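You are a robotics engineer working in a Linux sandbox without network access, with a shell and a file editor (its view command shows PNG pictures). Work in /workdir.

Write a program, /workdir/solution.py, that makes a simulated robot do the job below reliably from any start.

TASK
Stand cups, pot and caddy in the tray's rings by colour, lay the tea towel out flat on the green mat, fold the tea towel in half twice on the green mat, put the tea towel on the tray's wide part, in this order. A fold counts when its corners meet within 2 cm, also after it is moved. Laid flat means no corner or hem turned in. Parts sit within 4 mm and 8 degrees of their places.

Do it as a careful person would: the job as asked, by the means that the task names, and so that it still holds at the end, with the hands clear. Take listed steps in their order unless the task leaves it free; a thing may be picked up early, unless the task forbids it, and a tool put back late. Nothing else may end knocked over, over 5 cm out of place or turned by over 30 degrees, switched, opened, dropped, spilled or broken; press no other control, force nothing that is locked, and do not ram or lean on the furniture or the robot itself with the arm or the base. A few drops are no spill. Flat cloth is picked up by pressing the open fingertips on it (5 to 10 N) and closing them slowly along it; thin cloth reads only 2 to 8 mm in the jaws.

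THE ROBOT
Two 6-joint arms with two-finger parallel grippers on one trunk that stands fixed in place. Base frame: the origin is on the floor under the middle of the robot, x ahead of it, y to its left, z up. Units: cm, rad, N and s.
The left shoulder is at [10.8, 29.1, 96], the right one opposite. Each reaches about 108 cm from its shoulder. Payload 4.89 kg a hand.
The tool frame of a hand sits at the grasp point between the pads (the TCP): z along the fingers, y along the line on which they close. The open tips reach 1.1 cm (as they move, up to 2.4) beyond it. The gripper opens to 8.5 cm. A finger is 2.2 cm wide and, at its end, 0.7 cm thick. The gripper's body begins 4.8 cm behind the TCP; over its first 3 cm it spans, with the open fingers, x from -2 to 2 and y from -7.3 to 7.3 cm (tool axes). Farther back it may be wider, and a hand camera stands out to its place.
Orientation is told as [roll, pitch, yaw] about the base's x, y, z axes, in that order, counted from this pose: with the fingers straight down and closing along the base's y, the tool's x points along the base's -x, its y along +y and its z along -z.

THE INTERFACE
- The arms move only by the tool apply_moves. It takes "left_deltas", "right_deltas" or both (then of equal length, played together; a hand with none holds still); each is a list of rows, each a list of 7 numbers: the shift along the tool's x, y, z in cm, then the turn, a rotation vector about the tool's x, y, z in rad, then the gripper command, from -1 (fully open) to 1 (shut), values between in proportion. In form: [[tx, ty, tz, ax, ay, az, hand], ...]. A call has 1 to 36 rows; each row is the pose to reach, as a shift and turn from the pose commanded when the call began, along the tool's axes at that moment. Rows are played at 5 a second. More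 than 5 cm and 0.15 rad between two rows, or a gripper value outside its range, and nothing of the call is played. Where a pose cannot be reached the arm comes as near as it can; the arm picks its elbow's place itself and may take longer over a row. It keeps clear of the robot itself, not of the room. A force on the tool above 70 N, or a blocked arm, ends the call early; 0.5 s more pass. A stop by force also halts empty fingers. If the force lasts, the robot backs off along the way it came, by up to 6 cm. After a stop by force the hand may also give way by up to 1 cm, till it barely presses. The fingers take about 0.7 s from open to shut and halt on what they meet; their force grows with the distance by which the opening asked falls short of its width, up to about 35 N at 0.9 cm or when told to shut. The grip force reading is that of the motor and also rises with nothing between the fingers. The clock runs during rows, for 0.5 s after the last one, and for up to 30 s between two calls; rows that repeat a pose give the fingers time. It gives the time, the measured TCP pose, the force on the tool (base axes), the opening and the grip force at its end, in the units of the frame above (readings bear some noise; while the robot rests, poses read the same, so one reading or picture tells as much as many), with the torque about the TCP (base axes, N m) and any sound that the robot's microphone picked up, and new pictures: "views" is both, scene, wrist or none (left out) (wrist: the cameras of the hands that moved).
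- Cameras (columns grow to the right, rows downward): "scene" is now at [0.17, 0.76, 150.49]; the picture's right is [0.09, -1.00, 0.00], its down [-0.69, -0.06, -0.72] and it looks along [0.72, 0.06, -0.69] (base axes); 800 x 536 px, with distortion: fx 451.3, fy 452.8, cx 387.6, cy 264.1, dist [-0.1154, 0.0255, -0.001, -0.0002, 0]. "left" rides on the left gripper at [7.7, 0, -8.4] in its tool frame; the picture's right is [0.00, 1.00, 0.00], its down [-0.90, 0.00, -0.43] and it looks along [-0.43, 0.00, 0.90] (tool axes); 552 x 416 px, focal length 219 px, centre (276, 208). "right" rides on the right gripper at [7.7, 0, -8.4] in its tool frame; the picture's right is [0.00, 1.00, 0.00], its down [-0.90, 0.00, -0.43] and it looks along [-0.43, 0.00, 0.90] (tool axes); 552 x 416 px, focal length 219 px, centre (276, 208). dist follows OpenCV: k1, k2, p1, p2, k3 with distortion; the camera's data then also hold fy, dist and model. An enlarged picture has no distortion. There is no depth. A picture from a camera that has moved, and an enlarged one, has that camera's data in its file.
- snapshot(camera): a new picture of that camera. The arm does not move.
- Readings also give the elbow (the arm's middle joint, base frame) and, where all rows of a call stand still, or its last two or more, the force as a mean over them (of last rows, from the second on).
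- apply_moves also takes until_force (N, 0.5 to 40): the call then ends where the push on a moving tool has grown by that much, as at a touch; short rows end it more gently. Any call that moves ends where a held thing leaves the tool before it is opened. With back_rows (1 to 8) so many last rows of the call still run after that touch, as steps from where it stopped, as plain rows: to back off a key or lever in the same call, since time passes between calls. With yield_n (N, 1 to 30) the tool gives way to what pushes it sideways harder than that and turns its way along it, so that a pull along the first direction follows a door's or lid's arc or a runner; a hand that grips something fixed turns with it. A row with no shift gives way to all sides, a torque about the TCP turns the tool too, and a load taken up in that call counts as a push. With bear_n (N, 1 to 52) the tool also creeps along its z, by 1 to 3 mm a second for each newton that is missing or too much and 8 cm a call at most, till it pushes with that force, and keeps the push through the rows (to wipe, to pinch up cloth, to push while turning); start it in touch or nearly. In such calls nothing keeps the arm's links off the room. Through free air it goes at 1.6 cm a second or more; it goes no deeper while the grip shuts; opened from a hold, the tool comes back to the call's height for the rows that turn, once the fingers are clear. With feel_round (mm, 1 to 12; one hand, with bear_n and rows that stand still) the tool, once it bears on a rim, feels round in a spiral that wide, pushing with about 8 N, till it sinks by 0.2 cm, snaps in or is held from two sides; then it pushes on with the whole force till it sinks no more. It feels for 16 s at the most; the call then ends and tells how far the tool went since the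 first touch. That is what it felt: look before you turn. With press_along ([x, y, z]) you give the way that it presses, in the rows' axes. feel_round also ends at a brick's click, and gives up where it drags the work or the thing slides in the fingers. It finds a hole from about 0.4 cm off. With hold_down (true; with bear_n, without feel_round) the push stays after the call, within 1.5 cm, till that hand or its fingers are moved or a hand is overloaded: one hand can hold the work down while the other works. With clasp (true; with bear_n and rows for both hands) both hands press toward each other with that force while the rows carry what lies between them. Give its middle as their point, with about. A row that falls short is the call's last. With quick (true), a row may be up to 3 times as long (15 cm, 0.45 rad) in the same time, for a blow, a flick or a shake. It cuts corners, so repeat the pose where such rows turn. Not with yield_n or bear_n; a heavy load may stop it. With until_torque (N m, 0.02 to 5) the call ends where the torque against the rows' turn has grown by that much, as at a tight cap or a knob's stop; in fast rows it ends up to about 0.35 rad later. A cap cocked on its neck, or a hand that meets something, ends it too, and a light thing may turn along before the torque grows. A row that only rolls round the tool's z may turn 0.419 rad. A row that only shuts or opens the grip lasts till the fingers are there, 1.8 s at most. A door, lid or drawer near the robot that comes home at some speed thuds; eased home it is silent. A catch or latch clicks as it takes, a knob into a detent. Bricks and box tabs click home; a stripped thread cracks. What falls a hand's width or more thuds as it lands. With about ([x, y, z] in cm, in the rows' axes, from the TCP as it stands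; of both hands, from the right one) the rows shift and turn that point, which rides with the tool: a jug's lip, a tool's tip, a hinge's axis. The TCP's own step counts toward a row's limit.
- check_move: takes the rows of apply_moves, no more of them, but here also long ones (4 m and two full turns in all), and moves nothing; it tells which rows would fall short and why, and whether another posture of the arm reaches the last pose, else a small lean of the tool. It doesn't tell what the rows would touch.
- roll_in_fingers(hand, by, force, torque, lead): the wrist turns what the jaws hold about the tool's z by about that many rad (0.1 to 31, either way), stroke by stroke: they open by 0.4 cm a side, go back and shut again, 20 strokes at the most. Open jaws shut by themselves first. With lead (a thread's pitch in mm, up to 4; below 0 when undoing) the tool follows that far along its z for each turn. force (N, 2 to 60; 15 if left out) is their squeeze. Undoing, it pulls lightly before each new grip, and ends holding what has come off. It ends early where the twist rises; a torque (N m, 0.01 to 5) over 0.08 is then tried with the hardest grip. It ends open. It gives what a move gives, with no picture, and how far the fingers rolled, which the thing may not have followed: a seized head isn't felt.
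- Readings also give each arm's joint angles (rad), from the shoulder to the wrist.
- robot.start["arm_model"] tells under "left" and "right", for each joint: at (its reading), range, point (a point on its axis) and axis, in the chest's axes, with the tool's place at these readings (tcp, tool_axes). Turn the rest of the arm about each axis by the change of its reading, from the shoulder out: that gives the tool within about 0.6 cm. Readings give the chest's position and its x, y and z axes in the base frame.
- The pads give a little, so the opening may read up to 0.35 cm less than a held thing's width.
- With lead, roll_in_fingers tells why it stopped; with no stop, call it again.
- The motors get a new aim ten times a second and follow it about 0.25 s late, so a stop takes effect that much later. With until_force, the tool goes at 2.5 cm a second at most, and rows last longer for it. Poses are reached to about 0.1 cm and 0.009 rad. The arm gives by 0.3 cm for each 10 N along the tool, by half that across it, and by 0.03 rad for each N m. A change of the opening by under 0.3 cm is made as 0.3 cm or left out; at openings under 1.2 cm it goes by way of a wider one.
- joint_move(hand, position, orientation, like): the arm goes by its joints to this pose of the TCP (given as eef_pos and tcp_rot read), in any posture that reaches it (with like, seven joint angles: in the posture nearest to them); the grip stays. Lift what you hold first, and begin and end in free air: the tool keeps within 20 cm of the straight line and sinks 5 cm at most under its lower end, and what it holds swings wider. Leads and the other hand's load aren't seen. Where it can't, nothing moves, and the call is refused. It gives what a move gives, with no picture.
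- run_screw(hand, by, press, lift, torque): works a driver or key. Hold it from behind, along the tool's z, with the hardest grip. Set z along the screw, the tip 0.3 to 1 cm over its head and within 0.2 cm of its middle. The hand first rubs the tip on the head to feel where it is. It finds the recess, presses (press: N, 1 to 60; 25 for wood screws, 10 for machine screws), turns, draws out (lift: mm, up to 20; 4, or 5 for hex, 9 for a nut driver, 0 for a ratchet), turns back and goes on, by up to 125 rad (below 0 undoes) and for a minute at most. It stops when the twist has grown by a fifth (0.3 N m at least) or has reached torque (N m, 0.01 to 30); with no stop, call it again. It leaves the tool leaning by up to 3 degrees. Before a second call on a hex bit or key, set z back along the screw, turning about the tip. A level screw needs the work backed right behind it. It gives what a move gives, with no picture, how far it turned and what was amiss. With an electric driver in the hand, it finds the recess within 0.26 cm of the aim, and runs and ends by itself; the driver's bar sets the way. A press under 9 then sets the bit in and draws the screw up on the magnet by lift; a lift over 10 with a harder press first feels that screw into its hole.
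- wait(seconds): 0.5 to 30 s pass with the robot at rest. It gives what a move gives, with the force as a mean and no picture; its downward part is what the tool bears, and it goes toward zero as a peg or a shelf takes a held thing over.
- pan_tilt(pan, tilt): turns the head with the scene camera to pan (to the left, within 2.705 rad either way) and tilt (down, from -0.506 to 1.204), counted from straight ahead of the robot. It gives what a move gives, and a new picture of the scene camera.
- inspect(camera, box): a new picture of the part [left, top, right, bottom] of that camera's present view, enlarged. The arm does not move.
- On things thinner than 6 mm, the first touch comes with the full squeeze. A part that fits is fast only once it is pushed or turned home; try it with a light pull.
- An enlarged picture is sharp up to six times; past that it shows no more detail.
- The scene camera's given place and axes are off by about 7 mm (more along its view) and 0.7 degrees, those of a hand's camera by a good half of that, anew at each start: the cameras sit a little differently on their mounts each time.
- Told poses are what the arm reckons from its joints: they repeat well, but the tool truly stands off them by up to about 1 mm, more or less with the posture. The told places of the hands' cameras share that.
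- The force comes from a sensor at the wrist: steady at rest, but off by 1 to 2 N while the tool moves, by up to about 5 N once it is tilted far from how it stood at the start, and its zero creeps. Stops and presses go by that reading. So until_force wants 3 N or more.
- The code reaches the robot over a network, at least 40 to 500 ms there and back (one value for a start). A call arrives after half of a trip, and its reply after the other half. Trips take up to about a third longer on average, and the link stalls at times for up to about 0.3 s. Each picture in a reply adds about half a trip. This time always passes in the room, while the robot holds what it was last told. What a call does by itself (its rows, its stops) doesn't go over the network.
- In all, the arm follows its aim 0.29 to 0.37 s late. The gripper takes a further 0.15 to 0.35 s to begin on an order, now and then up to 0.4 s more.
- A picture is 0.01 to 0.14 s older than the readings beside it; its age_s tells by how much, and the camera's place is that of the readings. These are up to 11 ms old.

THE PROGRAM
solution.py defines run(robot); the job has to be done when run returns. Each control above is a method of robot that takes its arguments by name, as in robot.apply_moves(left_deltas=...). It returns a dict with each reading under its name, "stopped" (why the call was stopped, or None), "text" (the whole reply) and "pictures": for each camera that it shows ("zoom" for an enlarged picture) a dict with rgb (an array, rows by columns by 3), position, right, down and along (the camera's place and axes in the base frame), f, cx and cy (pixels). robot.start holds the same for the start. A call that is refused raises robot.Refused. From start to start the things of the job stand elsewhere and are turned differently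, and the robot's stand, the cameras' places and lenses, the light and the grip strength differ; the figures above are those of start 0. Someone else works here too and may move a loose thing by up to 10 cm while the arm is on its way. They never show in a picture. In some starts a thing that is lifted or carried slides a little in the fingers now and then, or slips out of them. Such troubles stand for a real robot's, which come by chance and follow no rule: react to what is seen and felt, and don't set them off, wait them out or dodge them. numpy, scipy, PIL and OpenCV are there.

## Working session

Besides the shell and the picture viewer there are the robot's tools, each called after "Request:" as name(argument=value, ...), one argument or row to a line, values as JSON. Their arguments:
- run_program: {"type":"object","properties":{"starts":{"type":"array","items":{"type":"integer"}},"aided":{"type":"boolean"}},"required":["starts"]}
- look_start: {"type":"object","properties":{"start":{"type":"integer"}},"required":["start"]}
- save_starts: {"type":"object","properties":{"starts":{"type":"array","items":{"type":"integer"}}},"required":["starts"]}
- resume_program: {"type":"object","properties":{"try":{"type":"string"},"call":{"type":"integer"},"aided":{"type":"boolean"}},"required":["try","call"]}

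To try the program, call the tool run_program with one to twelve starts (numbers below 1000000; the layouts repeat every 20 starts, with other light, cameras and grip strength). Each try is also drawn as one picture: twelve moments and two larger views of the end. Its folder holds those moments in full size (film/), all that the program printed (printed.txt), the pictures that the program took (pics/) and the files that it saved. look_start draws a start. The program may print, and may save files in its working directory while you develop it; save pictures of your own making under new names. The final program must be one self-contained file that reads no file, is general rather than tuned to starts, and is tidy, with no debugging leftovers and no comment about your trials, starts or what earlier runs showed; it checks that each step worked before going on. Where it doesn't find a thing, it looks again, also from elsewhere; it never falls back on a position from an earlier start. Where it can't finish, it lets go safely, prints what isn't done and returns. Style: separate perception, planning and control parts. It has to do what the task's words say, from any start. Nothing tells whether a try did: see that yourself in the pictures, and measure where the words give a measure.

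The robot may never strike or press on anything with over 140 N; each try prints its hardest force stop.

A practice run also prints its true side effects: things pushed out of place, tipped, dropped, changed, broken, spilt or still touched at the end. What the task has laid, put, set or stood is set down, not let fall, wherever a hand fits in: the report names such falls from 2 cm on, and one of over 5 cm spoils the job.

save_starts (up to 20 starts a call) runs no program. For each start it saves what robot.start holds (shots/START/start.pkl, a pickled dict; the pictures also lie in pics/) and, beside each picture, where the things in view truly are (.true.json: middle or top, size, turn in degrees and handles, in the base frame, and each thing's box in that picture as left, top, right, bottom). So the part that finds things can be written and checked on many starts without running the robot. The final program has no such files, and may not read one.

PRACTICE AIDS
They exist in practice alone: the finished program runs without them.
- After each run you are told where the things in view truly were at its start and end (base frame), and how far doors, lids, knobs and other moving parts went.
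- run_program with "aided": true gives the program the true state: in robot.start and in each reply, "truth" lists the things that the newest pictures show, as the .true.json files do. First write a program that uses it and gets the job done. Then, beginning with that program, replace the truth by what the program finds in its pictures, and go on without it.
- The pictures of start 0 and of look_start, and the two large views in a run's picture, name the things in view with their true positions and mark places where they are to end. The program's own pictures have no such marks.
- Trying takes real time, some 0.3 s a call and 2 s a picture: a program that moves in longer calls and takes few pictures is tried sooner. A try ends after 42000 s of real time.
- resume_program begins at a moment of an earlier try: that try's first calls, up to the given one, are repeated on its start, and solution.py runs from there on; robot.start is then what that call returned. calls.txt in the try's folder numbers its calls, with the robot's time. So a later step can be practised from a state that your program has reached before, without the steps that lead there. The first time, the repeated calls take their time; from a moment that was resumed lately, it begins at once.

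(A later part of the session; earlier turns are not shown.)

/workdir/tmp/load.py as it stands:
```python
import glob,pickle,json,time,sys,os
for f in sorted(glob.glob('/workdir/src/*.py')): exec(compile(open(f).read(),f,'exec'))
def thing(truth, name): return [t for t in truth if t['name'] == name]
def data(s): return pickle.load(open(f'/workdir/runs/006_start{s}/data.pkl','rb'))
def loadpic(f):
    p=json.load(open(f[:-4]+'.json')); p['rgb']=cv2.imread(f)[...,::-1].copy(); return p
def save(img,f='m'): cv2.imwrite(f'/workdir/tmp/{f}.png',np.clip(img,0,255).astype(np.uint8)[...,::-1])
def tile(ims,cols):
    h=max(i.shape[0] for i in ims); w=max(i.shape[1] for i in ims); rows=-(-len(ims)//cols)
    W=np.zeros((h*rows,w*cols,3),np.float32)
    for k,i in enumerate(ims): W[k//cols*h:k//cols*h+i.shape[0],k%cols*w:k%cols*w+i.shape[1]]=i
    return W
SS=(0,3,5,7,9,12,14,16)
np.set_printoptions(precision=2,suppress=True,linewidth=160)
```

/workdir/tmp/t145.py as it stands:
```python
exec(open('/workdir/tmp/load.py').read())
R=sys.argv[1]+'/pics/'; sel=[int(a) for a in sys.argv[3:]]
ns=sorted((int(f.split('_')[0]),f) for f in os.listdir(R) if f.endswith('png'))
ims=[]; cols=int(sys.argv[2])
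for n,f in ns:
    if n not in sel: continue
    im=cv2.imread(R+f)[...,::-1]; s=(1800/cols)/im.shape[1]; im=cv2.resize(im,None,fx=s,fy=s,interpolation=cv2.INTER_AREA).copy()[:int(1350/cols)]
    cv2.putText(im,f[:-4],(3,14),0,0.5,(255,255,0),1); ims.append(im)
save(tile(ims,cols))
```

Request:
run_program(
  starts=[256,257,258,259,260,261,262,263,264,265,266,267],
)

```text
start 256: the program ran to its end; ended at 545 s after 220 calls; force stops 0; side effects: none; picture: runs/057_start256/film.png
truly, at the start (base frame, cm): tea tray middle [92.2, 36.1, 73.0], turned 80.0 degrees; small tea cup middle [66.0, 15.0, 74.6], turned -86.0 degrees; small tea cup middle [85.1, 14.3, 74.6], turned -77.0 degrees; sugar pot middle [55.5, 21.1, 74.8], turned -95.0 degrees; tea caddy middle [73.2, 14.1, 74.8], turned -92.0 degrees; tea towel middle [59.2, 38.7, 73.8], its own corners [[56.5, 51.0, 72.2], [52.1, 44.8, 72.1], [67.0, 25.7, 72.7], [67.3, 27.8, 72.2]], 25% lying open; green mat top [79.0, -15.2, 72.0], turned -90.0 degrees; tray's wide part top [92.9, 39.8, 72.6], turned 80.0 degrees; teapot lid middle [87.9, 75.3, 86.9], turned 110.0 degrees; teapot middle [88.0, 75.0, 79.9], turned 110.0 degrees
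truly, at the end (base frame, cm): tea tray middle [92.2, 36.1, 73.0], turned 80.0 degrees; small tea cup middle [100.4, 24.3, 75.2], turned -86.0 degrees; small tea cup middle [93.7, 25.5, 75.2], turned -77.0 degrees; sugar pot middle [87.1, 26.8, 75.4], turned -78.0 degrees; tea caddy middle [80.5, 28.0, 75.4], turned -92.0 degrees; tea towel middle [92.8, 40.2, 73.0], its own corners [[81.4, 35.1, 73.2], [81.1, 36.2, 72.9], [80.9, 35.6, 72.7], [81.2, 36.1, 73.5]], 26% lying open; green mat top [79.0, -15.2, 72.0], turned -90.0 degrees; tray's wide part top [92.9, 39.8, 72.6], turned 80.0 degrees; folded yellow t-shirt middle [63.8, -61.4, 75.1], turned 1.0 degrees; folded yellow t-shirt middle [63.5, -61.6, 73.0], turned -1.0 degrees; microfibre cloth middle [60.1, 82.9, 74.3], its own corners [[42.4, 98.7, 74.3], [44.5, 66.4, 74.3], [76.8, 67.8, 74.4], [74.7, 100.0, 74.3]], 100% lying open
Done.

start 257: the program ran to its end; ended at 568 s after 217 calls; force stops 0; side effects: none; picture: runs/057_start257/film.png
truly, at the start (base frame, cm): tea tray middle [95.8, 24.4, 73.0], turned -92.0 degrees; small tea cup middle [70.5, 5.3, 74.6], turned -90.0 degrees; small tea cup middle [90.5, 3.4, 74.6], turned -65.0 degrees; sugar pot middle [62.7, 5.6, 74.8], turned -92.0 degrees; tea caddy middle [81.2, 3.5, 74.8], turned 44.0 degrees; tea towel middle [63.9, 26.6, 74.1], its own corners [[61.7, 40.2, 72.1], [57.3, 31.6, 72.1], [70.2, 13.3, 72.2], [72.6, 16.9, 72.1]], 24% lying open; green mat top [84.0, -25.2, 72.0], turned -90.0 degrees; tray's wide part top [95.7, 20.7, 72.6], turned -92.0 degrees; teapot lid middle [92.9, 65.3, 86.9], turned 110.0 degrees
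truly, at the end (base frame, cm): tea tray middle [95.8, 24.4, 73.0], turned -92.0 degrees; small tea cup middle [92.8, 34.6, 75.2], turned -90.0 degrees; small tea cup middle [85.9, 34.8, 75.2], turned -66.0 degrees; sugar pot middle [99.5, 34.4, 75.4], turned -92.0 degrees; tea caddy middle [106.4, 34.2, 75.4], turned 36.0 degrees; tea towel middle [95.8, 20.3, 73.0], its own corners [[85.1, 13.3, 73.1], [85.2, 14.3, 72.9], [85.0, 13.6, 72.7], [85.0, 14.5, 73.3]], 26% lying open; green mat top [84.0, -25.2, 72.0], turned -90.0 degrees; tray's wide part top [95.7, 20.7, 72.6], turned -92.0 degrees; microfibre cloth middle [65.1, 72.9, 74.3], its own corners [[47.4, 88.7, 74.3], [49.5, 56.4, 74.3], [81.8, 57.8, 74.4], [79.7, 90.0, 74.3]], 100% lying open; folded yellow t-shirt middle [68.8, -71.4, 75.1], turned 1.0 degrees; folded yellow t-shirt middle [68.5, -71.6, 73.0], turned -1.0 degrees
truly, parts that move: window handle turns from 0 (shut) to 90 (open) degrees: 0 at the start, 0 to 0 on the way, 0 at the end
Done.

start 258: the program ran to its end; ended at 1638 s after 655 calls; force stops 0; side effects: none; picture: runs/057_start258/film.png
truly, at the start (base frame, cm): tea tray middle [95.4, 30.6, 73.0], turned 1.0 degrees; small tea cup middle [72.0, 12.6, 74.6], turned -98.0 degrees; small tea cup middle [87.4, 10.6, 74.6], turned 123.0 degrees; sugar pot middle [61.2, 9.8, 74.8], turned 152.0 degrees; tea caddy middle [79.2, 11.2, 74.8], turned -92.0 degrees; tea towel middle [65.8, 32.4, 74.0], its own corners [[61.7, 44.5, 72.1], [60.0, 34.9, 72.1], [75.4, 20.4, 72.1], [62.5, 26.0, 72.1]], 19% lying open; green mat top [84.0, -20.2, 72.0], turned -90.0 degrees; tray's wide part top [99.2, 30.7, 72.6], turned 1.0 degrees
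truly, at the end (base frame, cm): tea tray middle [95.4, 30.6, 73.0], turned 1.0 degrees; small tea cup middle [85.3, 27.0, 75.2], turned -115.0 degrees; small tea cup middle [85.4, 20.3, 75.2], turned 123.0 degrees; sugar pot middle [85.2, 34.1, 75.4], turned 151.0 degrees; tea caddy middle [85.1, 40.6, 75.4], turned -92.0 degrees; tea towel middle [99.5, 30.1, 73.0], its own corners [[106.2, 19.6, 73.4], [106.1, 19.8, 72.7], [106.4, 19.8, 73.0], [106.7, 20.0, 73.1]], 26% lying open; green mat top [84.0, -20.2, 72.0], turned -90.0 degrees; tray's wide part top [99.2, 30.7, 72.6], turned 1.0 degrees; microfibre cloth middle [65.1, 77.9, 74.3], its own corners [[47.4, 93.7, 74.3], [49.5, 61.4, 74.3], [81.8, 62.8, 74.4], [79.7, 95.0, 74.3]], 100% lying open; folded yellow t-shirt middle [68.8, -66.4, 75.1], turned 1.0 degrees; folded yellow t-shirt middle [68.5, -66.6, 73.0], turned -1.0 degrees
truly, parts that move: window handle turns from 0 (shut) to 90 (open) degrees: 0 at the start, 0 to 0 on the way, 0 at the end
Done.

start 259: the program ran to its end; ended at 867 s after 333 calls; force stops 0; side effects: none; picture: runs/057_start259/film.png
truly, at the start (base frame, cm): tea tray middle [87.9, 36.3, 73.0], turned 4.0 degrees; small tea cup middle [64.8, 13.1, 74.6], turned -96.0 degrees; small tea cup middle [86.3, 15.5, 74.6], turned 170.0 degrees; sugar pot middle [58.2, 20.8, 74.8], turned -97.0 degrees; tea caddy middle [78.4, 15.8, 74.8], turned -80.0 degrees; tea towel middle [62.6, 39.0, 74.1], its own corners [[57.5, 51.0, 72.1], [55.3, 44.6, 72.1], [70.4, 27.6, 74.8], [69.5, 28.8, 73.2]], 22% lying open; green mat top [79.0, -15.2, 72.0], turned -90.0 degrees; tray's wide part top [91.7, 36.6, 72.6], turned 4.0 degrees
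truly, at the end (base frame, cm): tea tray middle [87.9, 36.3, 73.0], turned 4.0 degrees; small tea cup middle [78.6, 25.3, 75.2], turned -102.0 degrees; small tea cup middle [78.1, 32.2, 75.2], turned 161.0 degrees; sugar pot middle [77.6, 39.0, 75.4], turned -97.0 degrees; tea caddy middle [77.2, 45.7, 75.4], turned -80.0 degrees; tea towel middle [92.1, 36.6, 72.9], its own corners [[99.7, 26.5, 73.4], [99.4, 26.3, 72.9], [99.3, 26.5, 72.7], [98.8, 26.2, 73.9]], 26% lying open; green mat top [79.0, -15.2, 72.0], turned -90.0 degrees; tray's wide part top [91.7, 36.6, 72.6], turned 4.0 degrees; folded yellow t-shirt middle [63.8, -61.4, 75.1], turned 1.0 degrees; folded yellow t-shirt middle [63.5, -61.6, 73.0], turned -1.0 degrees; microfibre cloth middle [60.1, 82.9, 74.3], its own corners [[42.4, 98.7, 74.3], [44.5, 66.4, 74.3], [76.7, 67.8, 74.4], [74.7, 100.1, 74.3]], 100% lying open
Beginning anew with the towel: the towel's corners do not meet after the first fold.
Done.

start 260: the program ran to its end; ended at 856 s after 316 calls; force stops 0; side effects: none; picture: runs/057_start260/film.png
truly, at the start (base frame, cm): tea tray middle [95.0, 37.6, 73.0], turned -90.0 degrees; small tea cup middle [75.8, 15.7, 74.6], turned 102.0 degrees; small tea cup middle [94.4, 15.8, 74.6], turned -115.0 degrees; sugar pot middle [66.0, 18.6, 74.8], turned -113.0 degrees; tea caddy middle [85.2, 15.7, 74.8], turned 167.0 degrees; tea towel middle [72.8, 36.7, 73.8], its own corners [[71.5, 49.4, 72.2], [67.0, 41.7, 72.1], [78.2, 22.4, 72.1], [68.9, 30.4, 74.0]], 19% lying open; green mat top [89.0, -15.2, 72.0], turned -90.0 degrees; tray's wide part top [95.0, 33.8, 72.6], turned -90.0 degrees
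truly, at the end (base frame, cm): tea tray middle [95.0, 37.6, 73.0], turned -90.0 degrees; small tea cup middle [91.8, 47.7, 75.2], turned 101.0 degrees; small tea cup middle [84.9, 47.8, 75.2], turned -115.0 degrees; sugar pot middle [98.5, 47.6, 75.4], turned -113.0 degrees; tea caddy middle [105.4, 47.6, 75.4], turned 167.0 degrees; tea towel middle [95.0, 33.4, 73.0], its own corners [[84.6, 26.1, 73.3], [84.3, 27.1, 72.9], [84.3, 26.7, 72.7], [84.3, 27.2, 73.3]], 26% lying open; green mat top [89.0, -15.2, 72.0], turned -90.0 degrees; tray's wide part top [95.0, 33.8, 72.6], turned -90.0 degrees; folded yellow t-shirt middle [73.8, -61.4, 75.1], turned 1.0 degrees; folded yellow t-shirt middle [73.5, -61.6, 73.0], turned -1.0 degrees; microfibre cloth middle [70.1, 82.9, 74.3], its own corners [[52.4, 98.7, 74.3], [54.5, 66.4, 74.3], [86.8, 67.8, 74.4], [84.7, 100.0, 74.3]], 100% lying open
truly, parts that move: window handle turns from 0 (shut) to 90 (open) degrees: 0 at the start, 0 to 0 on the way, 0 at the end
Looking again: the cup is not between the fingers.
Done.

start 261: the program ran to its end; ended at 836 s after 319 calls; force stops 0; side effects: none; picture: runs/057_start261/film.png
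truly, at the start (base frame, cm): tea tray middle [89.1, 35.4, 73.0], turned -1.0 degrees; small tea cup middle [64.2, 16.5, 74.6], turned -98.0 degrees; small tea cup middle [93.2, 15.1, 74.6], turned 136.0 degrees; sugar pot middle [53.0, 20.7, 74.8], turned 40.0 degrees; tea caddy middle [80.1, 15.9, 74.8], turned 12.0 degrees; tea towel middle [62.6, 38.7, 73.8], its own corners [[67.2, 50.2, 72.1], [59.4, 44.8, 72.1], [65.4, 24.5, 72.1], [63.4, 33.5, 75.0]], 22% lying open; green mat top [79.0, -15.2, 72.0], turned -90.0 degrees; tray's wide part top [92.9, 35.3, 72.6], turned -1.0 degrees
truly, at the end (base frame, cm): tea tray middle [89.1, 35.4, 73.0], turned -1.0 degrees; small tea cup middle [78.8, 25.3, 75.2], turned -98.0 degrees; small tea cup middle [78.9, 32.1, 75.2], turned 136.0 degrees; sugar pot middle [79.1, 39.0, 75.4], turned 40.0 degrees; tea caddy middle [79.1, 45.7, 75.4], turned 16.0 degrees; tea towel middle [93.1, 35.1, 73.0], its own corners [[99.7, 24.5, 73.3], [99.5, 24.4, 72.8], [99.7, 24.3, 72.7], [99.0, 24.3, 73.3]], 26% lying open; green mat top [79.0, -15.2, 72.0], turned -90.0 degrees; tray's wide part top [92.9, 35.3, 72.6], turned -1.0 degrees; folded yellow t-shirt middle [63.8, -61.4, 75.1], turned 1.0 degrees; folded yellow t-shirt middle [63.5, -61.6, 73.0], turned -1.0 degrees; microfibre cloth middle [60.1, 82.9, 74.3], its own corners [[42.4, 98.7, 74.3], [44.5, 66.4, 74.3], [76.7, 67.8, 74.4], [74.7, 100.1, 74.3]], 100% lying open
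Done.

start 262: the program ran to its end; ended at 2015 s after 663 calls; force stops 0; side effects: tea sugar broken; picture: runs/057_start262/film.png
truly, at the start (base frame, cm): tea tray middle [94.6, 36.7, 73.0], turned -1.0 degrees; small tea cup middle [65.4, 13.2, 74.6], turned 105.0 degrees; small tea cup middle [90.3, 16.1, 74.6], turned -85.0 degrees; sugar pot middle [59.0, 22.5, 74.8], turned 96.0 degrees; tea caddy middle [74.7, 17.9, 74.8], turned -87.0 degrees; tea towel middle [71.5, 35.4, 74.0], its own corners [[70.4, 47.9, 72.1], [65.5, 40.0, 72.1], [78.4, 23.5, 72.1], [79.6, 26.5, 72.1]], 21% lying open; green mat top [84.0, -15.2, 72.0], turned -90.0 degrees; tray's wide part top [98.3, 36.6, 72.6], turned -1.0 degrees
truly, at the end (base frame, cm): tea tray middle [94.5, 36.7, 73.0], turned -1.0 degrees; small tea cup middle [84.1, 26.6, 75.2], turned 102.0 degrees; small tea cup middle [84.2, 33.5, 75.2], turned -88.0 degrees; sugar pot middle [457.5, -676.2, -5998.8], turned 104.0 degrees; tea caddy middle [84.6, 47.1, 75.4], turned -90.0 degrees; tea towel middle [71.5, 35.4, 74.0], its own corners [[70.4, 47.9, 72.1], [65.5, 40.0, 72.1], [78.4, 23.5, 72.1], [79.6, 26.5, 72.1]], 21% lying open; green mat top [84.0, -15.2, 72.0], turned -90.0 degrees; tray's wide part top [98.3, 36.6, 72.6], turned -1.0 degrees; folded yellow t-shirt middle [68.8, -61.4, 75.1], turned 1.0 degrees; folded yellow t-shirt middle [68.5, -61.6, 73.0], turned -1.0 degrees; microfibre cloth middle [65.1, 82.9, 74.3], its own corners [[47.4, 98.7, 74.3], [49.5, 66.4, 74.3], [81.8, 67.8, 74.4], [79.7, 100.0, 74.3]], 100% lying open
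Looking again: stopped in row 6 (left hand): the held thing left the tool; the commanded pose is now the measured one.
Looking again: no pot was found within reach.
Looking again: no pot was found within reach.
Looking again: no pot was found within reach.
Looking again: no pot was found within reach.
Looking again: no pot was found within reach.
Looking again: no pot was found within reach.
Looking again: no pot was found within reach.
Looking again: no pot was found within reach.
Looking again: no pot was found within reach.
Looking again: no pot was found within reach.
Looking again: no pot was found within reach.
Looking again: no pot was found within reach.
Looking again: no pot was found within reach.
Looking again: no pot was found within reach.
Looking again: no pot was found within reach.
Stopped: not all of the cups, pot and caddy could be stood in their rings. Not done: stand cups, pot and caddy in their rings; spread the towel, fold it twice and put it on the tray; make sure that cups, pot and caddy still stand in their rings.

start 263: the program ran to its end; ended at 805 s after 296 calls; force stops 0; side effects: none; picture: runs/057_start263/film.png
truly, at the start (base frame, cm): tea tray middle [90.5, 37.1, 73.0], turned 92.0 degrees; small tea cup middle [60.5, 14.2, 74.6], turned -172.0 degrees; small tea cup middle [93.8, 12.9, 74.6], turned 128.0 degrees; sugar pot middle [55.6, 24.3, 74.8], turned 93.0 degrees; tea caddy middle [71.9, 14.7, 74.8], turned -165.0 degrees; tea towel middle [59.7, 38.3, 74.0], its own corners [[57.7, 50.1, 72.1], [54.4, 41.3, 72.1], [66.4, 24.8, 72.3], [54.9, 34.2, 73.0]], 19% lying open; green mat top [79.0, -15.2, 72.0], turned -90.0 degrees; tray's wide part top [90.3, 40.8, 72.6], turned 92.0 degrees
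truly, at the end (base frame, cm): tea tray middle [90.5, 37.1, 73.0], turned 92.0 degrees; small tea cup middle [94.2, 27.1, 75.2], turned -180.0 degrees; small tea cup middle [100.9, 27.3, 75.2], turned 129.0 degrees; sugar pot middle [87.4, 26.8, 75.4], turned 84.0 degrees; tea caddy middle [80.6, 26.7, 75.4], turned -165.0 degrees; tea towel middle [90.4, 40.8, 72.9], its own corners [[80.2, 34.3, 74.2], [79.9, 33.9, 72.7], [80.0, 33.6, 72.8], [80.6, 33.7, 73.3]], 27% lying open; green mat top [79.0, -15.2, 72.0], turned -90.0 degrees; tray's wide part top [90.3, 40.8, 72.6], turned 92.0 degrees; folded yellow t-shirt middle [63.8, -61.4, 75.1], turned 1.0 degrees; folded yellow t-shirt middle [63.5, -61.6, 73.0], turned -1.0 degrees; microfibre cloth middle [60.1, 82.9, 74.3], its own corners [[42.4, 98.7, 74.3], [44.5, 66.4, 74.3], [76.8, 67.8, 74.4], [74.7, 100.0, 74.3]], 100% lying open
Looking again: stopped in row 6 (left hand): the held thing left the tool; the commanded pose is now the measured one.
Done.

start 264: the program ran to its end; ended at 578 s after 230 calls; force stops 0; side effects: none; picture: runs/057_start264/film.png
truly, at the start (base frame, cm): tea tray middle [97.4, 35.9, 73.0], turned 99.0 degrees; small tea cup middle [72.5, 15.6, 74.6], turned -98.0 degrees; small tea cup middle [93.8, 13.4, 74.6], turned -34.0 degrees; sugar pot middle [64.0, 17.7, 74.8], turned -11.0 degrees; tea caddy middle [82.2, 13.4, 74.8], turned -108.0 degrees; tea towel middle [71.1, 36.2, 73.9], its own corners [[69.7, 48.0, 72.1], [64.6, 40.0, 72.1], [78.0, 22.4, 72.1], [80.3, 28.3, 72.1]], 22% lying open; green mat top [89.0, -15.2, 72.0], turned -90.0 degrees; tray's wide part top [96.8, 39.6, 72.6], turned 99.0 degrees
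truly, at the end (base frame, cm): tea tray middle [97.4, 35.9, 73.0], turned 99.0 degrees; small tea cup middle [102.4, 26.5, 75.2], turned -99.0 degrees; small tea cup middle [109.1, 27.6, 75.2], turned -16.0 degrees; sugar pot middle [95.7, 25.4, 75.4], turned -10.0 degrees; tea caddy middle [89.1, 24.3, 75.4], turned -103.0 degrees; tea towel middle [96.5, 39.9, 73.0], its own corners [[87.0, 31.6, 73.4], [87.2, 31.6, 73.2], [87.1, 31.6, 73.0], [87.1, 32.4, 73.4]], 26% lying open; green mat top [89.0, -15.2, 72.0], turned -90.0 degrees; tray's wide part top [96.8, 39.6, 72.6], turned 99.0 degrees; folded yellow t-shirt middle [73.8, -61.4, 75.1], turned 1.0 degrees; folded yellow t-shirt middle [73.5, -61.6, 73.0], turned -1.0 degrees; microfibre cloth middle [70.1, 82.9, 74.3], its own corners [[52.4, 98.7, 74.3], [54.5, 66.4, 74.3], [86.8, 67.8, 74.4], [84.7, 100.0, 74.3]], 100% lying open
truly, parts that move: window handle turns from 0 (shut) to 90 (open) degrees: 0 at the start, 0 to 0 on the way, 0 at the end
Done.

start 265: the program ran to its end; ended at 658 s after 265 calls; force stops 0; side effects: none; picture: runs/057_start265/film.png
truly, at the start (base frame, cm): tea tray middle [93.1, 31.4, 73.0], turned 7.0 degrees; small tea cup middle [68.8, 10.7, 74.6], turned -85.0 degrees; small tea cup middle [93.3, 9.1, 74.6], turned 125.0 degrees; sugar pot middle [60.5, 11.1, 74.8], turned -106.0 degrees; tea caddy middle [81.0, 10.6, 74.8], turned -25.0 degrees; tea towel middle [65.9, 31.1, 74.0], its own corners [[63.3, 43.2, 72.3], [59.9, 34.6, 72.1], [74.6, 19.4, 72.1], [74.7, 24.1, 72.1]], 20% lying open; green mat top [84.0, -20.2, 72.0], turned -90.0 degrees; tray's wide part top [96.8, 31.8, 72.6], turned 7.0 degrees
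truly, at the end (base frame, cm): tea tray middle [93.1, 31.4, 73.0], turned 7.0 degrees; small tea cup middle [84.4, 19.9, 75.2], turned -85.0 degrees; small tea cup middle [83.5, 26.7, 75.2], turned 126.0 degrees; sugar pot middle [82.6, 33.5, 75.4], turned -106.0 degrees; tea caddy middle [81.7, 40.2, 75.4], turned -25.0 degrees; tea towel middle [97.2, 31.3, 73.0], its own corners [[104.5, 21.5, 73.2], [105.2, 21.5, 72.7], [104.9, 21.5, 72.9], [105.7, 22.0, 73.0]], 26% lying open; green mat top [84.0, -20.2, 72.0], turned -90.0 degrees; tray's wide part top [96.8, 31.8, 72.6], turned 7.0 degrees; microfibre cloth middle [65.1, 77.9, 74.3], its own corners [[47.4, 93.7, 74.3], [49.5, 61.4, 74.3], [81.8, 62.8, 74.4], [79.7, 95.0, 74.3]], 100% lying open; folded yellow t-shirt middle [68.8, -66.4, 75.1], turned 1.0 degrees; folded yellow t-shirt middle [68.5, -66.6, 73.0], turned -1.0 degrees
Done.

start 266: the program ran to its end; ended at 1916 s after 583 calls; force stops 0; side effects: tea sugar on the floor; picture: runs/057_start266/film.png
truly, at the start (base frame, cm): tea tray middle [92.4, 31.1, 73.0], turned 1.0 degrees; small tea cup middle [70.0, 8.7, 74.6], turned -1.0 degrees; small tea cup middle [93.9, 9.4, 74.6], turned 107.0 degrees; sugar pot middle [60.5, 14.8, 74.8], turned -98.0 degrees; tea caddy middle [82.8, 8.3, 74.8], turned 103.0 degrees; tea towel middle [63.6, 31.8, 74.1], its own corners [[62.6, 43.2, 72.1], [58.3, 35.9, 72.1], [71.6, 18.7, 72.1], [59.8, 24.8, 74.5]], 20% lying open; green mat top [84.0, -20.2, 72.0], turned -90.0 degrees; tray's wide part top [96.1, 31.2, 72.6], turned 1.0 degrees
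truly, at the end (base frame, cm): tea tray middle [92.4, 31.1, 73.0], turned 1.0 degrees; small tea cup middle [82.3, 20.6, 75.2], turned -1.0 degrees; small tea cup middle [82.3, 27.6, 75.2], turned 107.0 degrees; tea caddy middle [82.1, 41.1, 75.4], turned 99.0 degrees; tea towel middle [63.6, 31.8, 74.1], its own corners [[62.6, 43.2, 72.1], [58.3, 35.9, 72.1], [71.6, 18.7, 72.1], [59.8, 24.8, 74.5]], 20% lying open; green mat top [84.0, -20.2, 72.0], turned -90.0 degrees; tray's wide part top [96.1, 31.2, 72.6], turned 1.0 degrees; microfibre cloth middle [65.1, 77.9, 74.3], its own corners [[47.4, 93.7, 74.3], [49.5, 61.4, 74.3], [81.8, 62.8, 74.4], [79.7, 95.0, 74.3]], 100% lying open; folded yellow t-shirt middle [68.8, -66.4, 75.1], turned 1.0 degrees; folded yellow t-shirt middle [68.5, -66.6, 73.0], turned -1.0 degrees
Looking again: stopped in row 6 (left hand): the held thing left the tool; the commanded pose is now the measured one.
Looking again: no pot was found within reach.
Looking again: no pot was found within reach.
Looking again: no pot was found within reach.
Looking again: no pot was found within reach.
Looking again: no pot was found within reach.
Looking again: the caddy is no longer where it was.
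Looking again: no pot was found within reach.
Looking again: no pot was found within reach.
Looking again: no pot was found within reach.
Looking again: no pot was found within reach.
Looking again: no pot was found within reach.
Looking again: no pot was found within reach.
Looking again: no pot was found within reach.
Looking again: no pot was found within reach.
Looking again: no pot was found within reach.
Stopped: not all of the cups, pot and caddy could be stood in their rings. Not done: stand cups, pot and caddy in their rings; spread the towel, fold it twice and put it on the tray; make sure that cups, pot and caddy still stand in their rings.

start 267: the program ran to its end; ended at 570 s after 227 calls; force stops 0; side effects: none; picture: runs/057_start267/film.png
truly, at the start (base frame, cm): tea tray middle [95.1, 30.9, 73.0], turned 3.0 degrees; small tea cup middle [71.5, 10.8, 74.6], turned -109.0 degrees; small tea cup middle [87.7, 10.7, 74.6], turned -105.0 degrees; sugar pot middle [62.3, 9.0, 74.8], turned -134.0 degrees; tea caddy middle [80.0, 8.0, 74.8], turned -83.0 degrees; tea towel middle [69.0, 34.4, 74.1], its own corners [[70.3, 47.2, 72.1], [64.3, 40.7, 72.1], [72.5, 20.5, 72.1], [73.5, 25.8, 72.1]], 21% lying open; green mat top [84.0, -20.2, 72.0], turned -90.0 degrees; tray's wide part top [98.8, 31.1, 72.6], turned 3.0 degrees
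truly, at the end (base frame, cm): tea tray middle [95.1, 30.9, 73.0], turned 3.0 degrees; small tea cup middle [85.6, 20.2, 75.2], turned -109.0 degrees; small tea cup middle [85.2, 26.9, 75.2], turned -132.0 degrees; sugar pot middle [84.8, 33.7, 75.4], turned -134.0 degrees; tea caddy middle [84.5, 40.4, 75.4], turned -83.0 degrees; tea towel middle [99.2, 30.8, 73.0], its own corners [[107.0, 20.8, 73.2], [106.3, 20.7, 72.8], [106.4, 20.8, 72.7], [106.0, 20.7, 73.3]], 26% lying open; green mat top [84.0, -20.2, 72.0], turned -90.0 degrees; tray's wide part top [98.8, 31.1, 72.6], turned 3.0 degrees; microfibre cloth middle [65.1, 77.9, 74.3], its own corners [[47.4, 93.7, 74.3], [49.5, 61.4, 74.3], [81.8, 62.8, 74.4], [79.7, 95.0, 74.3]], 100% lying open; folded yellow t-shirt middle [68.8, -66.4, 75.1], turned 1.0 degrees; folded yellow t-shirt middle [68.5, -66.6, 73.0], turned -1.0 degrees
truly, parts that move: window handle turns from 0 (shut) to 90 (open) degrees: 0 at the start, 0 to 0 on the way, 0 at the end
Done.
```

```bash
cd /workdir
for s in 262 266 263; do echo == $s; ls runs/057_start$s/pics | grep png | sed -n 14,40p | tr '\n' ' '; echo; ls runs/057_start$s/film; done; cat src/60_rig.py
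```

```text
== 262
027_zoom.png 028_zoom.png 030_left.png 033_left.png 036_left.png 043_left.png 045_left.png 052_left.png 058_left.png 061_left.png 067_left.png 076_zoom.png 078_left.png 081_left.png 084_left.png 086_left.png 088_left.png 092_left.png 094_left.png 096_left.png 100_left.png 102_left.png 104_left.png 108_left.png 110_left.png 112_left.png 117_zoom.png 
00_0s.png
01_36s.png
02_79s.png
03_118s.png
04_259s.png
05_379s.png
06_667s.png
07_966s.png
08_1292s.png
09_1535s.png
10_1796s.png
11_2015s.png
== 266
027_zoom.png 028_zoom.png 030_left.png 033_left.png 036_left.png 042_left.png 045_left.png 052_left.png 059_left.png 061_left.png 068_left.png 077_zoom.png 079_left.png 081_left.png 085_left.png 087_left.png 089_left.png 093_left.png 095_left.png 097_left.png 101_left.png 103_left.png 105_left.png 109_left.png 111_left.png 113_left.png 118_zoom.png 
00_0s.png
01_39s.png
02_72s.png
03_110s.png
04_199s.png
05_345s.png
06_465s.png
07_697s.png
08_1034s.png
09_1486s.png
10_1654s.png
11_1916s.png
== 263
027_zoom.png 028_zoom.png 030_left.png 033_left.png 036_left.png 042_left.png 045_left.png 052_left.png 061_zoom.png 064_left.png 066_left.png 069_left.png 071_left.png 073_left.png 076_left.png 082_left.png 084_left.png 090_left.png 096_left.png 099_left.png 104_left.png 111_left.png 113_left.png 120_zoom.png 122_left.png 124_left.png 127_zoom.png 
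00_0s.png
01_25s.png
02_69s.png
03_94s.png
04_160s.png
05_202s.png
06_260s.png
07_333s.png
08_418s.png
09_519s.png
10_679s.png
11_805s.png


# ======================================================================================
# Control: arms, grippers and cameras
# ======================================================================================

BRISK, STEADY, GENTLE = 4.8, 3.0, 1.0
PARKED = {"left": Pose([48.0, 62.0, 104.0]), "right": Pose([50.0, -50.0, 104.0])}


class Rig:
    """The robot, commanded in poses of the base frame. Paces are in cm a row."""

    def __init__(self, robot):
        self.robot, self.reply = robot, robot.start
        self.arms = {hand: Arm(robot.start, hand) for hand in HANDS}
        self.asked = {hand: min(FULLY_OPEN, self.opening(hand)) for hand in HANDS}
        self.carries_thing = False
        self.lenses = dict(robot.start["pictures"])
        self.mounts = {camera: np.zeros(6) for camera in self.lenses}
        self.whites = {camera: rough_cast(picture["rgb"]) for camera, picture in self.lenses.items()}

    def call(self, control, **arguments):
        try:
            return getattr(self.robot, control)(**arguments)
        except self.robot.Refused as refusal:
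            raise Trouble(f"{control} was refused ({refusal})") from None

    def pose(self, hand):
        axes = Rotation.from_euler("xyz", self.reply[hand + "_tcp_rot"]).as_matrix() @ TOOL_DOWN
        return Pose.from_axes(self.reply[hand + "_eef_pos"], axes,
                              self.arms[hand].rough_yaw(self.reply[hand + "_joint angles"]))

    @property
    def time(self):
        return self.reply["time"]

    def opening(self, hand):
        return self.reply[hand + "_width"]

    def tip(self, hand):
        return self.pose(hand).place_of(tip_reach(self.opening(hand)) * UP)

    @staticmethod
    def row(base, pose, opening):
        return [*map(float, (pose.position - base.position) @ base.axes),
                *map(float, Rotation.from_matrix(base.axes.T @ pose.axes).as_rotvec()),
                float(1 - 2 * opening / FULLY_OPEN)]

    def play(self, rows, openings=None, **options):
        """Plays rows of poses, in as many calls as it takes; tells whether they all ran.

        A call also ends where an arm lags a little or cloth drops off the fingers. The rows are
        then taken up from there.
        """
        first, total = 0, min(map(len, rows.values()), default=0)
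        while first < total:
            bases = {hand: self.pose(hand) for hand in rows}
            indices = list(itertools.takewhile(
                lambda index: all(bases[hand].turn_to(rows[hand][index]) < 2.4 for hand in rows),
                range(first, min(first + 36, total))))
            deltas = {hand + "_deltas": [self.row(bases[hand], rows[hand][index],
                                                  openings[index] if openings else self.asked[hand])
                                         for index in indices] for hand in rows}
            self.reply = self.call("apply_moves", **deltas, **options)
            stopped = self.reply["stopped"]
            if stopped and (self.carries_thing or "left the tool" not in stopped):
                return False
            gaps = [max(self.pose(hand).gap_to(rows[hand][index]) for hand in rows) for index in indices]
            if not stopped and min(gaps) > 1.6:
                raise Trouble("an arm fell short of a pose")
            ran_out = not stopped and gaps[-1] < max(min(gaps) + 0.1, 1.0)
            first = indices[-1] + 1 if ran_out else max(indices[np.argmin(gaps)], first + 1)
        return True

    def move(self, paths, pace=BRISK):
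        """Moves one hand or both together along lists of poses."""
        paths = {hand: [self.pose(hand), *map(self.arms[hand].eased, path)]
                 for hand, path in paths.items()}
        if paths and not self.play(path_rows(paths, pace)):
            raise Trouble(self.reply["stopped"])

    def go(self, hand, *poses, pace=BRISK):
        self.move({hand: poses}, pace)

    def go_until_touch(self, hand, *poses, pace, force=4.0):
        """Moves along poses; tells whether the hand met something on the way."""
        return not self.play(path_rows({hand: [self.pose(hand), *poses]}, pace), until_force=force)

    def feel_for_hole(self, hand):
        """Presses what the hand holds down and feels round until it sinks."""
        pose = self.pose(hand)
        self.play({hand: [pose] * 2}, bear_n=8.0, feel_round=5.0,
                  press_along=[*map(float, -UP @ pose.axes)])

    def preset(self, hands, opening):
        """Asks for an opening that the jaws take during the next move."""
        self.asked.update({hand: opening for hand in hands})
        self.carries_thing = False

    def grip(self, hands, opening):
        """Sets the opening of the hands' jaws and waits for them."""
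        self.preset(hands, opening)
        self.play({hand: [self.pose(hand)] for hand in hands})

    def shut_on_ground(self, hands, press):
        """Shuts the jaws slowly and with their tips pressing down."""
        for _ in range(3):
            count = round(max(map(self.opening, hands)) / 0.45) + 1
            deltas = {}
            for hand in hands:
                pose, first = self.pose(hand), min(self.opening(hand), FULLY_OPEN)
                steps = [first, first, *np.linspace(first, 0.0, count), 0.0]
                deltas[hand + "_deltas"] = [self.row(pose, pose, step * (step > 1.25)) for step in steps]
            self.reply = self.call("apply_moves", **deltas, bear_n=press)
            if not self.reply["stopped"]:
                break
        self.preset(hands, 0.0)

    def rise(self, hands, z, pace=STEADY):
        """Lifts the hands that are lower than z straight up to that height."""
        poses = {hand: self.pose(hand) for hand in hands}
        self.move({hand: [pose.raised_to(z)] for hand, pose in poses.items()
                   if pose.position[2] < z - 1}, pace)

    def park(self, hands):
        self.move({hand: [PARKED[hand]] for hand in hands if self.pose(hand).gap_to(PARKED[hand]) > 2})

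    def turn_head(self, pan, tilt):
        self.reply = self.call("pan_tilt", pan=pan, tilt=tilt)
        self.lenses["scene"] = self.reply["pictures"]["scene"]

    def picture(self, camera, framing=None):
        """A new picture; enlarged round the points of framing, if they are given."""
        if framing is None:
            return self.call("snapshot", camera=camera)["pictures"][camera]
        lens = self.lenses[camera]
        if camera in HANDS:
            pose = self.pose(camera)
            axes = zip(("right", "down", "along"), CAMERA_AXES @ pose.axes.T)
            lens = dict(lens, position=pose.place_of(CAMERA_PLACE), **dict(axes))
        pixels = View(lens, self.mounts[camera]).project(framing)[0]
        size = np.array(lens["rgb"].shape[1::-1])
        half = size / 2 * np.clip((np.ptp(pixels, axis=0) / size).max(), 0.17, 0.98)
        middle = np.clip((pixels.min(axis=0) + pixels.max(axis=0)) / 2, half, size - half)
        box = [int(round(value)) for value in (*(middle - half), *(middle + half))]
        return self.call("inspect", camera=camera, box=box)["pictures"]["zoom"]

    def view(self, camera, picture):
        return View(picture, self.mounts[camera], self.whites[camera],
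                    self.opening(camera) if camera in HANDS else None)

    def look(self, camera, framing=None):
        return self.view(camera, self.picture(camera, framing))
```

```bash
cd /workdir; grep -l "left the tool" runs/*/printed.txt | while read f; do echo "$(dirname $f | cut -c6-) $(grep -o 'row [0-9]* (left hand): the held' $f | awk '{print $2}' | tr '\n' ' ')"; done | tail -70
```

```text
008_start5 5 
020_start0 13 
020_start12 
020_start15 6 6 9 7 
022_start26 6 
023_start21 6 
023_start24 
023_start29 
023_start40 6 7 6 
023_start59 5 6 25 
026_start23 21 
026_start24 
026_start29 6 6 
026_start35 4 10 
026_start37 14 4 
026_start47 5 
026_start51 5 
027_start37 
038_start60 11 
038_start63 
041_start75 6 
042_start64 6 
042_start68 7 
042_start75 6 
049_start200 6 
049_start202 10 
049_start84 5 
051_start225 7 
051_start231 6 
052_start237 6 
052_start238 6 
052_start239 6 
054_start237 14 
054_start238 6 
054_start60 1 
055_start112 6 
056_start247 6 5 6 
056_start254 6 
057_start262 6 
057_start263 6 
057_start266 6 
```

```bash
cd /workdir; sed -n 64,76p runs/057_start262/calls.txt; cat tmp/t121.py | head -12; grep -n "def path_rows" -A28 src/*.py; python3 tmp/t145.py runs/057_start262 4 28 67 76 78; cp tmp/m.png tmp/a.png; python3 tmp/t145.py runs/057_start266 4 28 68 77 79; cp tmp/m.png tmp/b.png; python3 tmp/t145.py runs/057_start263 4 28 52 61 64; python3 -c "
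import cv2,numpy as np
cv2.imwrite('tmp/m.png',np.vstack([cv2.imread(f'tmp/{n}.png')[:337] for n in 'abm']))"
```

```text
64 121.0 s snapshot
65 155.5 s apply_moves
66 155.6 s snapshot
67 158.7 s apply_moves
68 158.8 s snapshot
69 161.9 s apply_moves
70 161.9 s snapshot
71 170.9 s apply_moves
72 172.2 s apply_moves
73 172.2 s snapshot
74 175.3 s apply_moves
75 175.4 s snapshot
76 178.5 s apply_moves
src=open('/workdir/tmp/dry.py').read().split('for L in (map')[0]; exec(src)
st=pickle.load(open(f'/workdir/shots/14/start.pkl','rb')); rig=Rig(Fake(st)); arm=rig.arms['left']
def parts(ob,centres,radii):
    heights = centres[:, 2] - ob.tray.table_z
    a = ob.room(ob.tray.room_to_walls(centres), heights - Tray.HEIGHT)
    b = heights - Tray.FLOOR * (ob.tray.footprint.margin(centres) > 0)
    c = ob.room(ob.farthest_x - centres[:, 0], 15.0 - heights)
    d = ob.room(ob.farthest_y - centres[:, 1], heights - 13.0)
    return np.round([(x-radii).min() for x in (a,b,c,d)]+[ob.room_to_posts(ob.posts,centres,radii)],2)
def stretch(pose):
    f,az=arm.wrist_at(pose); return round(arm.span-np.linalg.norm(np.cross(f-arm.base,hinge_at(az))),2), round(arm.roll_limit-abs(pose.yaw-az),2)
for dx in (-0.3,0,0.3):
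src/40_reach.py:113:def path_rows(paths, pace):
src/40_reach.py-114-    """Poses for each row along the hands' paths, evenly spaced and gentle at both ends."""
src/40_reach.py-115-    rows = {hand: [] for hand in paths}
src/40_reach.py-116-    legs = len(next(iter(paths.values()))) - 1
src/40_reach.py-117-    for leg in range(legs):
src/40_reach.py-118-        ends = {hand: path[leg:leg + 2] for hand, path in paths.items()}
src/40_reach.py-119-        count = math.ceil(max(max(distance(a.position, b.position) / pace, a.turn_to(b) / 0.14)
src/40_reach.py-120-                              for a, b in ends.values()) + 1e-6)
src/40_reach.py-121-        marks = list(np.arange(1.0, count + 1))
src/40_reach.py-122-        if count > 1:
src/40_reach.py-123-            marks = [0.4] * (leg == 0) + marks[:-1] + [count - 0.4] * (leg == legs - 1) + marks[-1:]
src/40_reach.py-124-        for hand, (a, b) in ends.items():
src/40_reach.py-125-            rows[hand] += [a.toward(b, mark / count) for mark in marks]
src/40_reach.py-126-    return rows
```

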